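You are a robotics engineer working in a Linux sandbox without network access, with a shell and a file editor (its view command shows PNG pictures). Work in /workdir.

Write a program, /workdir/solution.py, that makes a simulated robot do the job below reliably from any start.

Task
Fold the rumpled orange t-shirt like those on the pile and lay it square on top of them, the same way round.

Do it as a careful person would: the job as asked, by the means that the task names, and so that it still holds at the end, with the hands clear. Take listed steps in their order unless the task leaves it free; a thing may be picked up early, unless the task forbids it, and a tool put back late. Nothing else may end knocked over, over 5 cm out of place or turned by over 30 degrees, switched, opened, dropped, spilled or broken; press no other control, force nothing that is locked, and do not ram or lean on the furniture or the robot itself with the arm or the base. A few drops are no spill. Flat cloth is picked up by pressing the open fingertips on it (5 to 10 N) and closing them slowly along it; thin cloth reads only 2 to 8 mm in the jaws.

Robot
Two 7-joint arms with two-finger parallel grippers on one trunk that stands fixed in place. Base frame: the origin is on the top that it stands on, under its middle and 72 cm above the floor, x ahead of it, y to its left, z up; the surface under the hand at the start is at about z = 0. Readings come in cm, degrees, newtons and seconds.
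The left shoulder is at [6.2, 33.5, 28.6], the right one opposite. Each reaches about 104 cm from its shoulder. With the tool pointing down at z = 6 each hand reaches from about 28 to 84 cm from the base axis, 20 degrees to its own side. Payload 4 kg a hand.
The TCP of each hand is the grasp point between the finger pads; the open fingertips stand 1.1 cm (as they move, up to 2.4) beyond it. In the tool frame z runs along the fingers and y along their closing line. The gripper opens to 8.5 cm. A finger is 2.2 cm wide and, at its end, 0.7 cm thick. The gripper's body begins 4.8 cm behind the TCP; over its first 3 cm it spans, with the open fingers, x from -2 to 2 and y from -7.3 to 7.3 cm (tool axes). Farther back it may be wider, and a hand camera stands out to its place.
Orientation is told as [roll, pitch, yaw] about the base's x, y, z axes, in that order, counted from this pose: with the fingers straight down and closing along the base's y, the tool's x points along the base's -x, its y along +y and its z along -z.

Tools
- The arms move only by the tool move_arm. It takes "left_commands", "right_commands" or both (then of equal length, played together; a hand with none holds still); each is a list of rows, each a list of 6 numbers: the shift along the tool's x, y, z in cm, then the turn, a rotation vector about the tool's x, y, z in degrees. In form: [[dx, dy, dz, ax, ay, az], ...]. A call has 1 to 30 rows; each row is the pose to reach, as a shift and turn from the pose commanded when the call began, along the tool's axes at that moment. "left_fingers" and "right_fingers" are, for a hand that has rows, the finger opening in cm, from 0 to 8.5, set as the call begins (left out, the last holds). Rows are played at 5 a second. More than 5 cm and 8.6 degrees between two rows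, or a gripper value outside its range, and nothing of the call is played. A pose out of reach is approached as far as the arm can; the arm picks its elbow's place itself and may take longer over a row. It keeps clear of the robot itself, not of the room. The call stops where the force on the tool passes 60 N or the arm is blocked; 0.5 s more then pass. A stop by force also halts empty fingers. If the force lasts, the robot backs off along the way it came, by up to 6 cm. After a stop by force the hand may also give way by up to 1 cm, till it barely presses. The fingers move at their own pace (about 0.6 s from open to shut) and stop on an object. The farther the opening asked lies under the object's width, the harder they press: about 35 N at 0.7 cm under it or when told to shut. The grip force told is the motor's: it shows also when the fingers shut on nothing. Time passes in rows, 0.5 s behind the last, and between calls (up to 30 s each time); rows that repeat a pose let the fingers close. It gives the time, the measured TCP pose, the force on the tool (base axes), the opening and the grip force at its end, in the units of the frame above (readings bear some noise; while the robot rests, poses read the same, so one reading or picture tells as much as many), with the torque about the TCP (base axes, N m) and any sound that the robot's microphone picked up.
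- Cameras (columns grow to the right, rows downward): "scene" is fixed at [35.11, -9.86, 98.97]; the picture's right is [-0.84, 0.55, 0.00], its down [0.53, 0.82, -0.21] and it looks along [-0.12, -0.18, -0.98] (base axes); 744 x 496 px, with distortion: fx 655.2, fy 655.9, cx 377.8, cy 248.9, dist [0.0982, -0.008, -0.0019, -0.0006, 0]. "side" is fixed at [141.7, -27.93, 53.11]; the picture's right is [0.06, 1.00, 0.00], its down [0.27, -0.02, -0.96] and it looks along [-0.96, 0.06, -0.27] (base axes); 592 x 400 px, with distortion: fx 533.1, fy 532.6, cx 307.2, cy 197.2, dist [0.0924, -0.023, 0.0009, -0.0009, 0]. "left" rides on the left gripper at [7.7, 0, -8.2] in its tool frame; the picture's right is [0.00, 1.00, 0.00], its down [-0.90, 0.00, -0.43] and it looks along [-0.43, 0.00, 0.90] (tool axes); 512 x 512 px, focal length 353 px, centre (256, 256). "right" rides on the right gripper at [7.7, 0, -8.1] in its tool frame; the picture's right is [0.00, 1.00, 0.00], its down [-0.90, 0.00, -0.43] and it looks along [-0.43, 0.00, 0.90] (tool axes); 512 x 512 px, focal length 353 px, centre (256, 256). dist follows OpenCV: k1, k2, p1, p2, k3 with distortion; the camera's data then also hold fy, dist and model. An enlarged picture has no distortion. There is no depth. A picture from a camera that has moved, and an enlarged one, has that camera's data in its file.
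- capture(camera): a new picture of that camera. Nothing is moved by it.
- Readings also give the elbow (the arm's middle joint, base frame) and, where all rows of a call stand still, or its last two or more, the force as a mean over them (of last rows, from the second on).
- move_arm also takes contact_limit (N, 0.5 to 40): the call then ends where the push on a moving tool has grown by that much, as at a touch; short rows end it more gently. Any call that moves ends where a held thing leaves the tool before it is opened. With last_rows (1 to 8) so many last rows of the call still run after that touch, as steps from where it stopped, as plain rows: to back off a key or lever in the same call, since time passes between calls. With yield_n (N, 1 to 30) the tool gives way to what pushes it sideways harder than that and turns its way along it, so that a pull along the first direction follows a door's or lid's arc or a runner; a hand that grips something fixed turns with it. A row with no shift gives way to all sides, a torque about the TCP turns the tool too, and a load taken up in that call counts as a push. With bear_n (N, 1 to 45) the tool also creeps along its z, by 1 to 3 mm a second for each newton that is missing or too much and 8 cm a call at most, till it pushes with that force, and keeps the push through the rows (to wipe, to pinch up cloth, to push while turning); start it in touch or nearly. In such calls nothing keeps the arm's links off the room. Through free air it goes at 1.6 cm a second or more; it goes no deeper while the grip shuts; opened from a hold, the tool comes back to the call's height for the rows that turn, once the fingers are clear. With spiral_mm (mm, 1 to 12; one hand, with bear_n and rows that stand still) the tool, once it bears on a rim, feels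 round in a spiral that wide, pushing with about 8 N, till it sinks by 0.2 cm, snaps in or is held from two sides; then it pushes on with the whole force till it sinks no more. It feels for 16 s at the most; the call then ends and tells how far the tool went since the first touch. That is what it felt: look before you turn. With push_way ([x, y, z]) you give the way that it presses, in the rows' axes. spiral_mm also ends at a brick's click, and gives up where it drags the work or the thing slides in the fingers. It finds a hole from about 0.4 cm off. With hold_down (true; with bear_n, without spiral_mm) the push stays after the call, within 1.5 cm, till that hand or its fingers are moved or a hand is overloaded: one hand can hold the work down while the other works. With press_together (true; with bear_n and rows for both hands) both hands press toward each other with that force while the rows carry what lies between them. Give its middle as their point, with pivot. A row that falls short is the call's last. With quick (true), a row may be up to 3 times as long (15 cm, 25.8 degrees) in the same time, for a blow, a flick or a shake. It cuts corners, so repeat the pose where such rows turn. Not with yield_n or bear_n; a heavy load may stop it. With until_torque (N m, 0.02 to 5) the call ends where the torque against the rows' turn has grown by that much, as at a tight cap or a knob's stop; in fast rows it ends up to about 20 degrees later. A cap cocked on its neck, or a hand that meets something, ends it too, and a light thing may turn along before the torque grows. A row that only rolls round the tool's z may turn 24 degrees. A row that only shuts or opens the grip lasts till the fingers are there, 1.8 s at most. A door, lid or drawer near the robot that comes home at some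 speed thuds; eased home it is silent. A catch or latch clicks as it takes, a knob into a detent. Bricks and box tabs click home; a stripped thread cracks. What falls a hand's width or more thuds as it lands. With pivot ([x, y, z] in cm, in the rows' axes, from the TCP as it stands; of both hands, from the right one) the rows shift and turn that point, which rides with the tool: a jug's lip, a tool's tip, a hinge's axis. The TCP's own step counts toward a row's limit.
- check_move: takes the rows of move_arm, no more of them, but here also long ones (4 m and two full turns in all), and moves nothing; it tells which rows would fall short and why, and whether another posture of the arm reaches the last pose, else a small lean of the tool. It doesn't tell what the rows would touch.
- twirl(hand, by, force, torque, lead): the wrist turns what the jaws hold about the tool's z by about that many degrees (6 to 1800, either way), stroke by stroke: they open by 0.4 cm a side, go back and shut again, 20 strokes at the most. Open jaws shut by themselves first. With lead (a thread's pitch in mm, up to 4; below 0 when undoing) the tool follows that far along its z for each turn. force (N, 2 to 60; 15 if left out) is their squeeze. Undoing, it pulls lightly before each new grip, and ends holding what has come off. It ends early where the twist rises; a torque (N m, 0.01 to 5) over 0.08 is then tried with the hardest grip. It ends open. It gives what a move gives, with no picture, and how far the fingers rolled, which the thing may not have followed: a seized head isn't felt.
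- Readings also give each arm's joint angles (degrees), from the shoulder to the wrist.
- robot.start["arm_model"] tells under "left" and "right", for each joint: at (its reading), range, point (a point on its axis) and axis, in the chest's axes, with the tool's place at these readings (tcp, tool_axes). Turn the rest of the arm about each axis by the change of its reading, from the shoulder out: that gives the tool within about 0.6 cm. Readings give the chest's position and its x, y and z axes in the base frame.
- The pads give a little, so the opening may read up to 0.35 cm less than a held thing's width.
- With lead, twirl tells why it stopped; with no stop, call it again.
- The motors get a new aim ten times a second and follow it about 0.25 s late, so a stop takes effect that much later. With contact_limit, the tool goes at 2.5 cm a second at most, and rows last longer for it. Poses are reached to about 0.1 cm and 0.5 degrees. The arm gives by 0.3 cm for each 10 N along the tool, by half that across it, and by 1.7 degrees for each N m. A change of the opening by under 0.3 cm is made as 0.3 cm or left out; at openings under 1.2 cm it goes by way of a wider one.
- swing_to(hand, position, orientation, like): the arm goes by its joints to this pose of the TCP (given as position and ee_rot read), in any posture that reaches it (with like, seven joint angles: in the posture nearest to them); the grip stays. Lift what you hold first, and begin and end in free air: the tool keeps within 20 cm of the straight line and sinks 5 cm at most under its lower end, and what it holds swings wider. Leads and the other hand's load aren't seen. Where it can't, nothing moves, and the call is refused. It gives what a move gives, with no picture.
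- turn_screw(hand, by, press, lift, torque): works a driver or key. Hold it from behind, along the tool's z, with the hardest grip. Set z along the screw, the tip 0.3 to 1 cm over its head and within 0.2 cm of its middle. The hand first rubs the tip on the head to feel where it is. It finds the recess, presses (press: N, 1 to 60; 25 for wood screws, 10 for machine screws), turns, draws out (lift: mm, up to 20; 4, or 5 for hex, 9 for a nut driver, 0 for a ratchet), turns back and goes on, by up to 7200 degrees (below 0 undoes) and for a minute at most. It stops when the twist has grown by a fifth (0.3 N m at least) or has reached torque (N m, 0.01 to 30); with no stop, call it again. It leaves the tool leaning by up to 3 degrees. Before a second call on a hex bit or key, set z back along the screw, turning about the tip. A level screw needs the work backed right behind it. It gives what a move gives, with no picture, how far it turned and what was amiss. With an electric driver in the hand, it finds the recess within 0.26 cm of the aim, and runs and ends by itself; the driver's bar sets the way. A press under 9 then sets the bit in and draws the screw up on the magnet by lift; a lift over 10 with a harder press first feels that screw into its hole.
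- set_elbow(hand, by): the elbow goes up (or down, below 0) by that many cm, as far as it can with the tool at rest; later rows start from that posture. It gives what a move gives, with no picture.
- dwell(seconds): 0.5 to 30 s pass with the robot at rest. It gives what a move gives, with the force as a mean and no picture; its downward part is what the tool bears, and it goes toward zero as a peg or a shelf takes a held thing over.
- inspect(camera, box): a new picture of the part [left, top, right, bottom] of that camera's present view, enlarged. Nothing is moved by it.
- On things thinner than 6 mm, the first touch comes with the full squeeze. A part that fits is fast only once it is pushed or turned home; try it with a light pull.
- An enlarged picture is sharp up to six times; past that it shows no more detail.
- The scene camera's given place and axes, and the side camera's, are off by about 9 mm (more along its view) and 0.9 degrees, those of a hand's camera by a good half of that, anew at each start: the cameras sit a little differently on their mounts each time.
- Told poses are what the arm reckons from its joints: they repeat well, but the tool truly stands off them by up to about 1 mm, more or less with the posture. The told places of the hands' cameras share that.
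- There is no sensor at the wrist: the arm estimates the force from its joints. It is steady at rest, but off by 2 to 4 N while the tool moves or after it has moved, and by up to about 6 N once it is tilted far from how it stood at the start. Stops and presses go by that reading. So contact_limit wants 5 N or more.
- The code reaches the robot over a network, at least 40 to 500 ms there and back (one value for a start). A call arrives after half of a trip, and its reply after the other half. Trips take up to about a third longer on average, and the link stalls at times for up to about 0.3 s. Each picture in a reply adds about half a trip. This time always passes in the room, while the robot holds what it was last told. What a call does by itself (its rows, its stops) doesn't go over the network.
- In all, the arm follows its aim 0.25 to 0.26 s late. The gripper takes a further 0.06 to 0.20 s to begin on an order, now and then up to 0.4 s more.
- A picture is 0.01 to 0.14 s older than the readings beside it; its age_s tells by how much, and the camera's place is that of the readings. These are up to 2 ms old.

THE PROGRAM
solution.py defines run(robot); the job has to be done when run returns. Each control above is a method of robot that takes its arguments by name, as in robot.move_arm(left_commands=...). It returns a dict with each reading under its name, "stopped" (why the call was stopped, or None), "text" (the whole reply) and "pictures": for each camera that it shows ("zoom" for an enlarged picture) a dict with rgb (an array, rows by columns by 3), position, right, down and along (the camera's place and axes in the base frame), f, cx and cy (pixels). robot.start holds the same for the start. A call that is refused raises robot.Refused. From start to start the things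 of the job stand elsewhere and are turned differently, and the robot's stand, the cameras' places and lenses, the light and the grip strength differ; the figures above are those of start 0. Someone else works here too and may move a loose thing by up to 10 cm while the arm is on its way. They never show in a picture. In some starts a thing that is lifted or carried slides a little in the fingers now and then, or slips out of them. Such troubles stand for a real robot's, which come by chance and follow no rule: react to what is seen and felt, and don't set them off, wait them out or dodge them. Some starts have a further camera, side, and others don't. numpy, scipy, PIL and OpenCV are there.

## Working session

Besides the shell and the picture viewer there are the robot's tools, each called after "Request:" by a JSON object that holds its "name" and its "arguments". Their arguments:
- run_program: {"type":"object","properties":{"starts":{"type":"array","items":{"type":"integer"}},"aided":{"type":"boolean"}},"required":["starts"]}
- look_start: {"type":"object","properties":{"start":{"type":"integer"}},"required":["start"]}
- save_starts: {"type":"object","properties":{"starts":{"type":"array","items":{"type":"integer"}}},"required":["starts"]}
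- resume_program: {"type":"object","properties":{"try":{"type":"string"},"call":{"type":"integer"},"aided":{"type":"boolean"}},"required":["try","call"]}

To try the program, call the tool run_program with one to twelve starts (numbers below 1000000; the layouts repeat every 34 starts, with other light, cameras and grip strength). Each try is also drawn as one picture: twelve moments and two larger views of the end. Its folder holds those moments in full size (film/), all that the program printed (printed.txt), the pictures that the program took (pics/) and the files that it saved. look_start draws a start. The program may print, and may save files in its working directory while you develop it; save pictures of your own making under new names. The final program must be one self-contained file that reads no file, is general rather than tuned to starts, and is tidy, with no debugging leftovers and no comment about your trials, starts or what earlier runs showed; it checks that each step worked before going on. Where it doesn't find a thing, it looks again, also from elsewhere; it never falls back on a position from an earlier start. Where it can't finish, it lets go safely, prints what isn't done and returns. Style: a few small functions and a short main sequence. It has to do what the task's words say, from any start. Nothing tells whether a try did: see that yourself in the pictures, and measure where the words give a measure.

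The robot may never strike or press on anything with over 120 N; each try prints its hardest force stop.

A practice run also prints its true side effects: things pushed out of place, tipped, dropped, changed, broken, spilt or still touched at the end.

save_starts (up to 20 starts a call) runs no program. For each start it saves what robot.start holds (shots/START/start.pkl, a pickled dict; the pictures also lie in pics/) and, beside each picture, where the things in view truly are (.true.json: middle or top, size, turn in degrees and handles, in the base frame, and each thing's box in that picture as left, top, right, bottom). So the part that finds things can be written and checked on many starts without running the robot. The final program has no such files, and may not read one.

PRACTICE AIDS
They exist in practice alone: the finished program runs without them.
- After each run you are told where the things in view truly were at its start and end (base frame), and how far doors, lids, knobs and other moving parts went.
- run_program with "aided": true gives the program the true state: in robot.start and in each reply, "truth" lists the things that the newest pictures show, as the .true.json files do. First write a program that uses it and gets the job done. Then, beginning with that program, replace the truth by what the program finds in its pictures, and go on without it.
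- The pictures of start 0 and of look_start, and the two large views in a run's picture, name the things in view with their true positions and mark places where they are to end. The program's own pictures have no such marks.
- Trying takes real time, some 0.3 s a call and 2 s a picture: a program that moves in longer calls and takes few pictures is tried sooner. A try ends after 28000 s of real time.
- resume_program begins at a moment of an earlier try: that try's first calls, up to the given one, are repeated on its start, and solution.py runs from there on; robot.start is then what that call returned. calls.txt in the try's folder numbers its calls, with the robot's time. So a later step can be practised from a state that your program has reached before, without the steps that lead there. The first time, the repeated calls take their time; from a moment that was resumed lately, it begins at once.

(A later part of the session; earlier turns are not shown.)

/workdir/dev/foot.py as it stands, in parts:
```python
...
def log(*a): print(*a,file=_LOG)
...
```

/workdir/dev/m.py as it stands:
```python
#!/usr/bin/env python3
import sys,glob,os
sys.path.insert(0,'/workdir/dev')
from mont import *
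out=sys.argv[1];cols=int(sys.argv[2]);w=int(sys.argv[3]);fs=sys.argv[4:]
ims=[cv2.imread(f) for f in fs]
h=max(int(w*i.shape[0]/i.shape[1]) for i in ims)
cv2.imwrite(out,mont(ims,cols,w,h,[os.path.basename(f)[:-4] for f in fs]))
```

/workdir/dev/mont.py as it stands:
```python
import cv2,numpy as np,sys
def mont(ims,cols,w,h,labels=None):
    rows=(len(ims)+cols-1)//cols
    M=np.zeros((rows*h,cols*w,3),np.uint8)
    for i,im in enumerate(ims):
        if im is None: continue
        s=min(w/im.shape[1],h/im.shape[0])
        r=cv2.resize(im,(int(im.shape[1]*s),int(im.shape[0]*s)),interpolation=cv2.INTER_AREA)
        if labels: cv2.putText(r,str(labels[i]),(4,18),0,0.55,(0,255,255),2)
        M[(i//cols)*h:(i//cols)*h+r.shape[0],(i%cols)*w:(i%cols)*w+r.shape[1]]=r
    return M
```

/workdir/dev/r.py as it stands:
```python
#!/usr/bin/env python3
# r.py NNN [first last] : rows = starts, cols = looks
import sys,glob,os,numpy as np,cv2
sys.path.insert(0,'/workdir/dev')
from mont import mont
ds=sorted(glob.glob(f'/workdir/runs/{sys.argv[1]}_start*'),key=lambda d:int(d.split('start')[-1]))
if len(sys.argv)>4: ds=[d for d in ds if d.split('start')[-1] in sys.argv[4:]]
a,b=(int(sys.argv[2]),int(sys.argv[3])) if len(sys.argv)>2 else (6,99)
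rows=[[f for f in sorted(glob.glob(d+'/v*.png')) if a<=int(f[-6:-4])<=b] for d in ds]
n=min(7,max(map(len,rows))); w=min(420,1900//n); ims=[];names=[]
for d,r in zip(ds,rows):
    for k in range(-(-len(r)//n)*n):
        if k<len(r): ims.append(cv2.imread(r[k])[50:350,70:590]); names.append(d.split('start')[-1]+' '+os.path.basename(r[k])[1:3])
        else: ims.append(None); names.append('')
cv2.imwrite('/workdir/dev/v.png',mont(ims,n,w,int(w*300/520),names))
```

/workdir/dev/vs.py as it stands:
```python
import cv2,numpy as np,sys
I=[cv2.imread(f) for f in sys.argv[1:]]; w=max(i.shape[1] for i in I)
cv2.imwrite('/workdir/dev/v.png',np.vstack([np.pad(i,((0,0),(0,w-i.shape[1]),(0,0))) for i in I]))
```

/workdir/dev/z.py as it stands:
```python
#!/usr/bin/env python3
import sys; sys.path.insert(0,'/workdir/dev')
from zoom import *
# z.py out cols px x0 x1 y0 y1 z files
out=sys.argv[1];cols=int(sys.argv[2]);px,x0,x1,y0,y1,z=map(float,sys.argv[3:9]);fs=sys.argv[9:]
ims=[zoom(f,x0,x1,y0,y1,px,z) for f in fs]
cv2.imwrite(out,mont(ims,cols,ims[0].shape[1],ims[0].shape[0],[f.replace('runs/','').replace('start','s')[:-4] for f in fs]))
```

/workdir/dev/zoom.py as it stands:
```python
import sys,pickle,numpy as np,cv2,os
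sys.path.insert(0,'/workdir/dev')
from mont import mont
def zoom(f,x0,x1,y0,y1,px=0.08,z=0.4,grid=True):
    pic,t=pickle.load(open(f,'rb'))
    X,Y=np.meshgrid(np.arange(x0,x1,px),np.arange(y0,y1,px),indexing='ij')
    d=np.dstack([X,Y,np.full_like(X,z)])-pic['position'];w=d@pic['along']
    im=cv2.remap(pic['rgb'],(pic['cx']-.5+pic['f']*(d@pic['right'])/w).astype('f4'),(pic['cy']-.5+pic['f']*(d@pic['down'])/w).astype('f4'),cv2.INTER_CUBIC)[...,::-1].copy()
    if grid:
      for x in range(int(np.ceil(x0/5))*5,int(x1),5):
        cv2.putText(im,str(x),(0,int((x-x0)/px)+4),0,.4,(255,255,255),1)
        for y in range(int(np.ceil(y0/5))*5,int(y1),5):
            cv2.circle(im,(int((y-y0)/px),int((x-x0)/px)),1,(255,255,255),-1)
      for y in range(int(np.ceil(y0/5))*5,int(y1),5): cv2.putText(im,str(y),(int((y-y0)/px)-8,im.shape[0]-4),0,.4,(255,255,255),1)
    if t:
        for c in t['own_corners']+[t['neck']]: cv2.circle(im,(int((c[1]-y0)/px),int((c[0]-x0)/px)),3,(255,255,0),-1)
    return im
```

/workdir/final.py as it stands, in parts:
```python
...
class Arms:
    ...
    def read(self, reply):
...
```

```bash
cd /workdir; python3 dev/r.py 014 6 19 1 5 9 20; for k in 1 5 9 20; do echo == $k; grep -E "^(PILE|SPREAD|PINCH|TROUBLE|RESULT)" runs/014_start$k/log.txt | tr -d "'" | cut -c1-170; done
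```

```text
== 1
PILE [27.1 32.3] 181.1 [23.2 20.8] top 4.25 edge 48.3 lens [-5.9  1.8]
SPREAD {origin: [9.2, -17.4], angle: 90.0, flat: 0.0}
PINCH {left: ([19.7, -3.8], -77, 0.44)} span 72.4
PINCH {right: ([28.8, -18.5], 84, 0.23)} span 46.9
RESULT hangs_by_hem_and_sleeve True
PINCH {left: ([19.4, -4.7], 140, 0.4)} span 37.7
SPREAD {origin: [18.5, -26.9], angle: 83.6, width: 27.8, waver: 0.2, length: 46.6, print_at: [31.1, 14.5], print_size: [13.6, 13.5], flat: 1.0}
PINCH {left: ([27.6, 14.8], 84, 0.4), right: ([23.1, -25.1], 84, 0.29)} span 40.4
SPREAD {origin: [24.1, -29.1], angle: 88.4, width: 23.9, waver: 0.4, length: 47.2, print_at: [31.0, 10.4], print_size: [14.2, 13.1], flat: 1.0}
PINCH {left: ([45.8, 14.5], 88, 0.29), right: ([44.7, -26.3], 88, 0.33)} span 40.5
SPREAD {origin: [24.4, -29.4], angle: 88.8, width: 21.3, waver: 0.3, length: 47.8, print_at: [31.5, 10.9], print_size: [14.0, 12.9], flat: 1.0}
PILE [27.  32.3] 181.0 [23.1 20.8] top 4.25 edge 48.3 lens [-5.9  1.8]
PINCH {left: ([43.4, -6.3], 179, 0.64), right: ([27.6, -6.0], 179, 0.72)} span 15.9
RESULT lies_square False
== 5
PILE [31.9 27.3] 180.0 [23.4 21. ] top 3.59 edge 52.7 lens [1.6 0.2]
SPREAD {origin: [19.0, -20.8], angle: 67.0, width: 4.1, waver: 2.4, length: 17.8, flat: 0.0}
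PINCH {left: ([25.7, -4.2], -64, 0.38)} span 71.5
PINCH {right: ([29.1, -21.1], 83, 0.26)} span 46.7
RESULT hangs_by_hem_and_sleeve True
PINCH {left: ([24.5, -8.1], 137, 0.26)} span 38.5
SPREAD {origin: [17.7, -33.8], angle: 87.6, width: 34.1, waver: 0.2, length: 47.1, print_at: [30.7, 15.1], print_size: [13.4, 12.8], flat: 1.0}
PINCH {left: ([24.2, 8.5], 88, 0.45), right: ([22.5, -31.7], 88, 0.35)} span 41.2
SPREAD {origin: [28.0, -34.3], angle: 89.6, width: 25.5, waver: 0.3, length: 47.8, print_at: [30.7, 11.9], print_size: [13.8, 13.0], flat: 1.0}
PINCH {left: ([49.7, 10.1], 90, 0.35), right: ([49.4, -31.1], 90, 0.45)} span 41.1
SPREAD {origin: [28.3, -34.0], angle: 88.9, width: 21.3, waver: 0.3, length: 47.5, print_at: [31.0, 12.4], print_size: [14.0, 12.4], flat: 1.0}
PILE [31.9 27.3] 180.0 [23.4 21. ] top 3.59 edge 52.7 lens [1.6 0.2]
PINCH {left: ([47.2, -11.1], 179, 0.64), right: ([31.6, -10.8], 179, 0.61)} span 15.5
RESULT lies_square True
== 9
PILE [36.8 22.3] 180.0 [22.8 21. ] top 3.55 edge 58.2 lens [ 0.3 -1.5]
SPREAD {origin: [17.2, -31.7], angle: 61.9, width: 9.1, waver: 2.4, length: 18.3, flat: 0.0}
PINCH {left: ([25.4, -15.6], -62, 0.57)} span 62.4
PINCH {right: ([39.5, -17.8], 96, 0.23)} span 43.3
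PINCH {left: ([33.5, -4.9], -89, 0.34)} span 45.8
RESULT hangs_by_hem_and_sleeve True
PINCH {left: ([28.5, -23.0], 148, 0.27)} span 28.8
SPREAD {origin: [21.4, -38.8], angle: 82.2, width: 32.0, waver: 0.7, length: 43.3, print_at: [29.3, 13.1], print_size: [13.5, 13.0], flat: 1.0}
PINCH {left: ([29.4, -0.8], 82, 0.46), right: ([24.5, -37.2], 82, 0.3)} span 36.0
SPREAD {origin: [27.7, -36.2], angle: 79.1, width: 27.6, waver: 1.0, length: 46.0, print_at: [29.1, 8.6], print_size: [14.6, 13.9], flat: 1.0}
PINCH {left: ([55.3, 3.1], 79, 0.34), right: ([48.0, -35.0], 79, 0.34)} span 39.0
SPREAD {origin: [28.3, -37.4], angle: 82.4, width: 20.5, waver: 0.6, length: 47.2, print_at: [30.5, 9.5], print_size: [15.4, 11.7], flat: 1.0}
PILE [36.8 22.3] 180.0 [22.8 21. ] top 3.55 edge 58.2 lens [ 0.3 -1.5]
PINCH {left: ([48.9, -16.8], 172, 0.72), right: ([34.1, -14.9], 172, 0.65)} span 15.1
RESULT lies_square False
== 20
PILE [31.8 17.3] 180.0 [23.2 21. ] top 3.15 edge 52.1 lens [0.1 3.4]
SPREAD {origin: [14.9, -37.1], angle: 73.2, width: 0.0, waver: 2.4, length: 18.0, flat: 0.0}
PINCH {left: ([18.2, -21.8], -44, 0.52)} span 58.7
PINCH {right: ([34.1, -21.1], 89, 0.13)} span 46.3
TROUBLE spread no cloth in the right hand
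SPREAD {origin: [25.5, -20.9], angle: 82.4, width: 17.4, waver: 2.1, length: 26.7, flat: 0.0}
PINCH {right: ([31.0, -21.3], 68, 0.28)} span 91.7
PINCH {left: ([37.0, -4.1], -94, 0.36)} span 51.2
RESULT hangs_by_hem_and_sleeve True
PINCH {left: ([23.4, -13.0], 139, 0.32)} span 38.0
SPREAD {origin: [18.9, -41.3], angle: 83.6, width: 32.0, waver: 0.1, length: 46.0, print_at: [30.7, 14.0], print_size: [13.7, 13.0], flat: 1.0}
PINCH {left: ([27.2, -0.0], 84, 0.36), right: ([22.8, -39.4], 84, 0.36)} span 39.0
SPREAD {origin: [28.1, -44.0], angle: 89.6, width: 25.0, waver: 0.4, length: 46.1, print_at: [30.0, 10.5], print_size: [14.0, 12.8], flat: 1.0}
PINCH {left: ([49.1, -0.9], 90, 0.32), right: ([48.9, -40.5], 90, 0.41)} span 39.7
SPREAD {origin: [28.8, -44.2], angle: 90.3, width: 20.5, waver: 0.4, length: 46.6, print_at: [30.4, 10.4], print_size: [14.0, 12.2], flat: 1.0}
PILE [31.6 16.5] 178.2 [23.3 21. ] top 3.15 edge 52.1 lens [0.1 3.4]
PINCH {left: ([46.3, -21.5], 180, 0.71), right: ([31.5, -21.6], 180, 0.6)} span 15.0
RESULT lies_square True
```

View /workdir/dev/v.png

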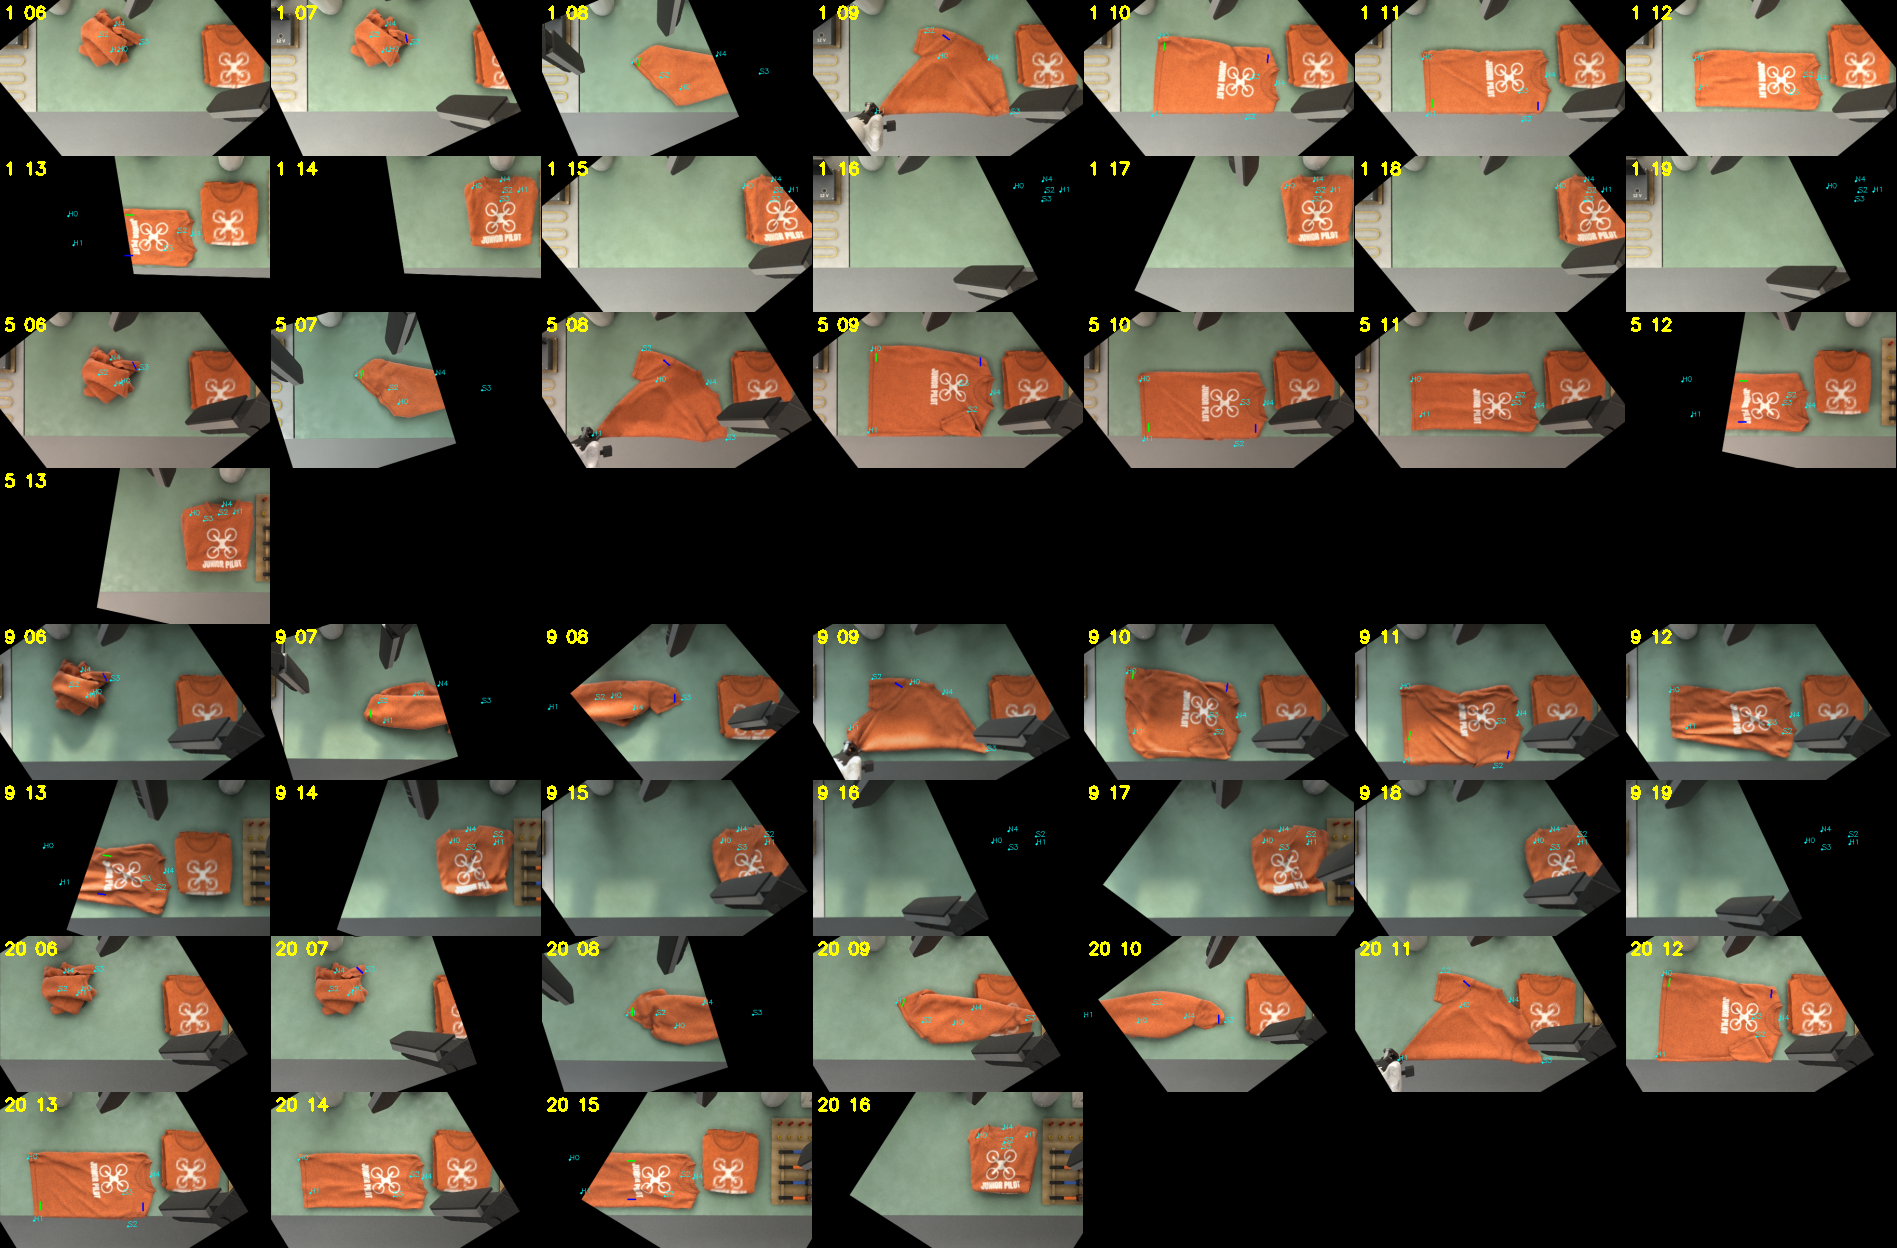

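```bash
cd /workdir; python3 dev/r.py 014 6 40 0 16; for k in 0 16; do echo == $k; grep -E "^(PILE|SPREAD|PINCH|TROUBLE|RESULT)" runs/014_start$k/log.txt | tr -d "'" | cut -c1-170; done
cat > dev/e.py <<'E'
#!/usr/bin/env python3
# e.py run/vNN ... : zoom on packet with the true pile box (21.5 x 24.4)
import sys,re,pickle,numpy as np,cv2,glob
sys.path.insert(0,'/workdir/dev')
from zoom import *
ims=[];names=[]
fs=[]
for a in sys.argv[1:]:
    for d in sorted(glob.glob(f'/workdir/runs/{a}*'),key=lambda d:int(d.split('start')[-1])):
        L=open(d+'/log.txt').read().split('\n'); p=None; want=False
        for l in L:
            if l.startswith('PILE'): p=[float(v) for v in re.findall(r'-?[\d.]+',l)[:3]]
            if l.startswith('STEP lies_square'): want=True
            if l.startswith('LOOK') and want: fs.append((f"{d}/{l.split()[1]}.pkl",p)); want=False
for f,p in fs:
    px=.07; im=zoom(f,p[0]-16,p[0]+16,p[1]-16,p[1]+16,px,5.5,False); a=np.radians(p[2]); R=np.array([[np.cos(a),np.sin(a)],[-np.sin(a),np.cos(a)]])
    for m,c in((0,(255,255,0)),(2.5,(255,0,0))):
        q=(np.array([[1,1],[1,-1],[-1,-1],[-1,1]])*[12.2+m,10.75+m]@R+16)/px; cv2.polylines(im,[q[:,::-1].astype('i4')],True,c,1)
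    ims.append(im); names.append(f.split('/')[-2]+' '+f[-7:-4])
cv2.imwrite('/workdir/dev/v1.png',mont(ims,min(4,len(ims)),457,457,names))
E
python3 dev/e.py 014
```

```text
== 0
PILE [36.8 32.2] 179.2 [23.1 21.1] top 3.37 edge 57.9 lens [ 0.9 -0.3]
SPREAD {origin: [15.5, -22.2], angle: 71.5, width: 4.0, waver: 2.3, length: 18.8, flat: 0.0}
PINCH {left: ([19.8, -6.4], -45, 0.56)} span 70.2
PINCH {right: ([26.1, -9.8], 76, 0.4)} span 39.0
PINCH {left: ([36.0, 2.7], -91, 0.44)} span 43.2
PINCH {right: ([37.0, -19.4], 93, 0.16)} span 47.4
RESULT hangs_by_hem_and_sleeve True
PINCH {left: ([29.5, -1.7], 131, 0.24)} span 36.2
SPREAD {origin: [53.2, -27.0], angle: 90.0, flat: 0.0}
PINCH {right: ([54.1, -24.5], 84, 0.36)} span 97.8
PINCH {left: ([42.4, 5.2], -100, 0.36)} span 46.5
RESULT hangs_by_hem_and_sleeve True
PINCH {left: ([23.5, -8.2], 145, 0.24)} span 36.2
SPREAD {origin: [42.0, -22.4], angle: 142.6, flat: 0.0}
PINCH {right: ([59.3, -26.9], 115, 0.24)} span 101.8
PINCH {left: ([41.6, 1.5], -101, 0.4)} span 42.6
PINCH {right: ([47.2, -20.6], 105, 0.32)} span 49.9
RESULT hangs_by_hem_and_sleeve True
PINCH {left: ([23.4, -5.5], 141, 0.24)} span 38.0
== 16
PILE [27.3 32.1] 180.0 [23.4 21. ] top 4.56 edge 48.3 lens [ 0.4 -1. ]
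SPREAD {origin: [12.2, -25.0], angle: 55.8, flat: 0.0}
PINCH {left: ([28.9, -4.5], -92, 0.48)} span 71.1
PINCH {right: ([26.0, -9.7], 77, 0.39)} span 38.3
PINCH {left: ([37.8, 0.8], -97, 0.51)} span 42.0
PINCH {right: ([34.1, -11.9], 91, 0.24)} span 39.7
TROUBLE spread no corners of the shirt were found
SPREAD {origin: [32.8, -42.2], angle: 90.0, flat: 0.0}
PINCH {right: ([33.2, -39.7], 80, 0.27)} span 108.8
PINCH {left: ([42.0, -4.7], -106, 0.33)} span 37.5
PINCH {right: ([27.2, -14.9], 82, 0.57)} span 43.3
PINCH {left: ([28.6, 3.3], -83, 0.39)} span 44.3
TROUBLE spread a move ended early: out of reach
SPREAD {origin: [34.8, -41.0], angle: 105.1, flat: 0.0}
PINCH {right: ([34.0, -41.5], 113, 0.72)} span 110.8
```

View /workdir/dev/v.png

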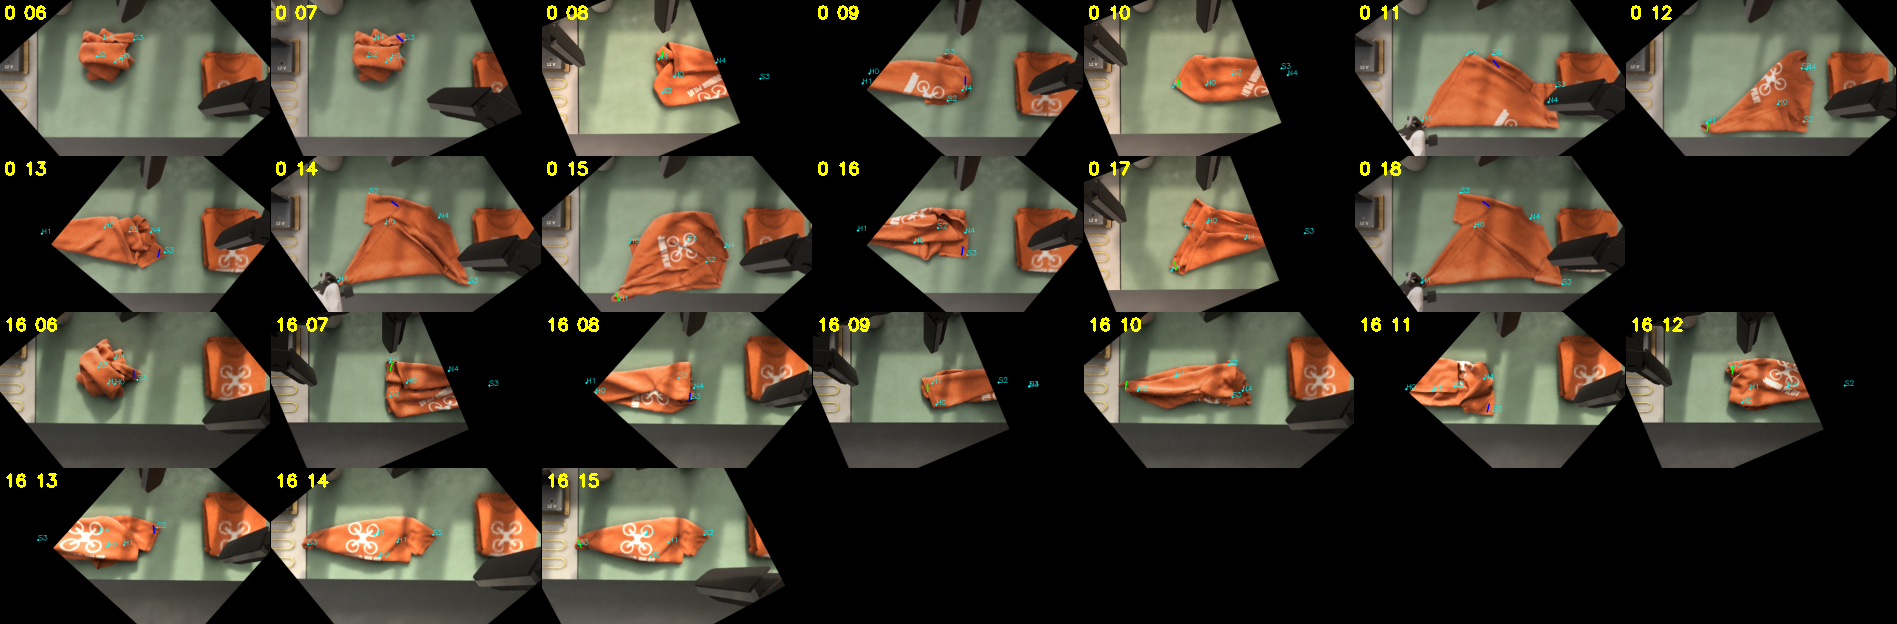

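View /workdir/dev/v1.png

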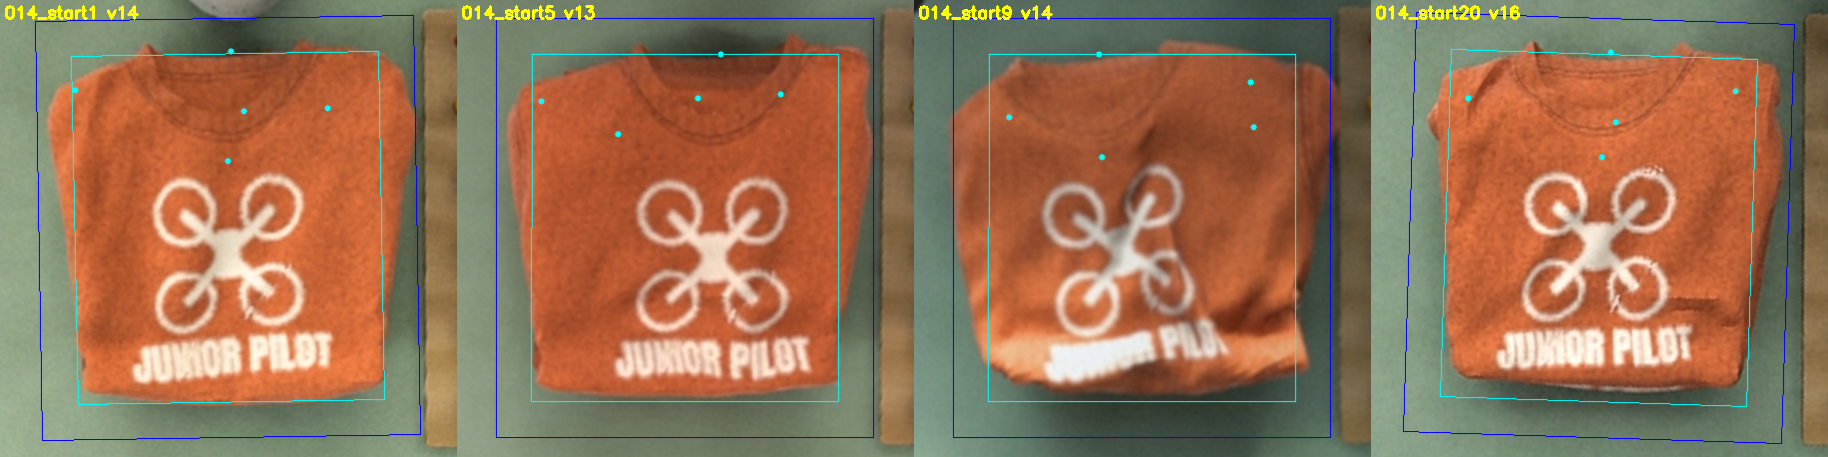

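```bash
cd /workdir; grep -B4 "^TROUBLE spread a move" runs/014_start16/log.txt | cut -c1-150; grep -A6 "^TROUBLE spread a move" runs/014_start16/log.txt | cut -c1-150; grep LOOK runs/014_start20/log.txt | sed 's/ left.*(\[\([0-9., ]*\)\], \([0-9.]*\))$/ \1 \2/' | cut -c1-60 | tail -11; grep -A8 "^PINCH {'right': (\[28.8" runs/014_start1/log.txt | cut -c1-140; python3 dev/z.py dev/v1.png 2 .07 11 43 16 48 5.5 runs/012_start1/i_end.pkl runs/013_start1/i_end.pkl;  python3 dev/z.py dev/v2.png 2 .1 20 50 -33 22 1 runs/010_start1/g_two.pkl runs/014_start1/v12.pkl; python3 dev/m.py dev/v3.png 3 370 runs/012_start1/h1_side.png runs/013_start1/h1_side.png runs/012_start1/h1_left.png; python3 dev/vs.py dev/v1.png dev/v2.png dev/v3.png
```

```text
    99 r [ 48.3 -29.5   4. ] F [-1.6, 0.3, 0.9] w 0.51 n 26 t294 r70 [-139  -54 -117  108  -59   57  134] 
    100 l [48.3 16.3  4. ] F [-0.3, 0.9, -0.6] w 4.95 n 3 t297 r15 [-133  -48 -134  102  -45   48  109] 
    101 l [48.3 16.3 16.1] F [0.1, -1.0, -1.7] w 4.95 n 3 t298 r11 [-127  -38 -126   96  -33   63  100] 
    102 l [34.7  0.5 40.8] F [-0.8, -1.2, 0.6] w 8.52 n 11 t301 r17 [ -72   -8 -106   88  -15   71   31] 
TROUBLE spread a move ended early: out of reach
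TROUBLE spread a move ended early: out of reach
STEP put_down call 102
    103 l [34.7  0.5 40.7] F [-1.0, -1.5, 0.1] w 5.04 n 3 t303 r11 [ -73   -8 -106   88  -15   71   31] 
    104 l [34.7  0.6 51.7] F [0.1, -0.7, -0.2] w 5.04 n 3 t304 r10 [ -81  -11 -105   65  -21   92   32] 
    105 l [29.7 62.  41.8] F [-1.9, -0.9, 0.6] w 5.04 n 15 t308 r25 [-101   30  -91   74   31  103  -31] 
    106 r [ 33.1 -15.8  32.5] F [-1.3, 0.4, -0.3] w 0.51 n 30 t315 r63 [-79 -19 -86  99 -19  82  86] 
    107 r [ 33.5 -39.4  14.1] F [-1.2, 0.1, -0.9] w 0.51 n 8 t318 r33 [-145  -23 -113  128  -30   46  142] 
LOOK v06 call 14 left [ 37.  -17.2] 58 ([[25.9, -24.5, 3.5],
LOOK v07 call 16 left [ 28.  -29.4] 58 ([[25.9, -24.5, 3.5],
LOOK v08 call 25 right [ 35.1 -23.9] 44 ([[40.4, -4.8, 0.2],
LOOK v09 call 40 left [ 37.  -17.2] 58 ([[39.0, -1.9, 0.1], 
LOOK v10 call 49 31.9, 16.4, 3.1 88.0
LOOK v11 call 58 left [ 33.  -11.7] 58 ([[32.2, -15.5, 0.2],
LOOK v12 call 67 left [ 37.  -17.2] 58 ([[20.1, -41.9, 0.2],
LOOK v13 call 76 left [ 37.  -17.2] 58 ([[30.6, -45.3, 0.5],
LOOK v14 call 85 left [ 37.  -17.2] 58 ([[31.0, -45.4, 0.5],
LOOK v15 call 87 31.9, 16.4, 3.1 88.0
LOOK v16 call 97 31.9, 16.4, 3.1 88.0
PINCH {'right': ([28.8, -18.5], 84, 0.23)} span 46.9
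    31 l [48.4 19.2  4. ] F [-0.2, -0.6, -1.6] w 0.44 n 25 t78 r63 [  3  42 -22 105  25  37  44] 
    31 r [ 48.3 -29.1   4. ] F [2.0, -1.7, 0.0] w 0.23 n 25 t78 r63 [  0  38  -6 109   8  32  77] 
    32 l [48.4 19.2  4. ] F [0.4, -0.3, -1.5] w 5.01 n 3 t80 r15 [  3  42 -22 105  25  37  44] 
    33 l [48.3 19.3 16. ] F [1.6, -2.6, -0.6] w 5.01 n 3 t81 r11 [ -1  30 -29  98  17  55  50] 
    34 l [31.2 -2.3 47.3] F [-0.1, -0.5, -3.5] w 8.52 n 11 t84 r38 [ 12   0 -41  81  -1  73   1] 
LOOK v09 call 35 left [33. -5.] 58 ([[27.2, -7.7, 0.1], [48.4, -31.9, 0.6], [17.5, -12.8, 0.1], [48.8, 20.2, -5.8]], [27.9, 11.8, 0.2], 0.62
STEP hangs_by_hem_and_sleeve call 35
RESULT hangs_by_hem_and_sleeve True
```

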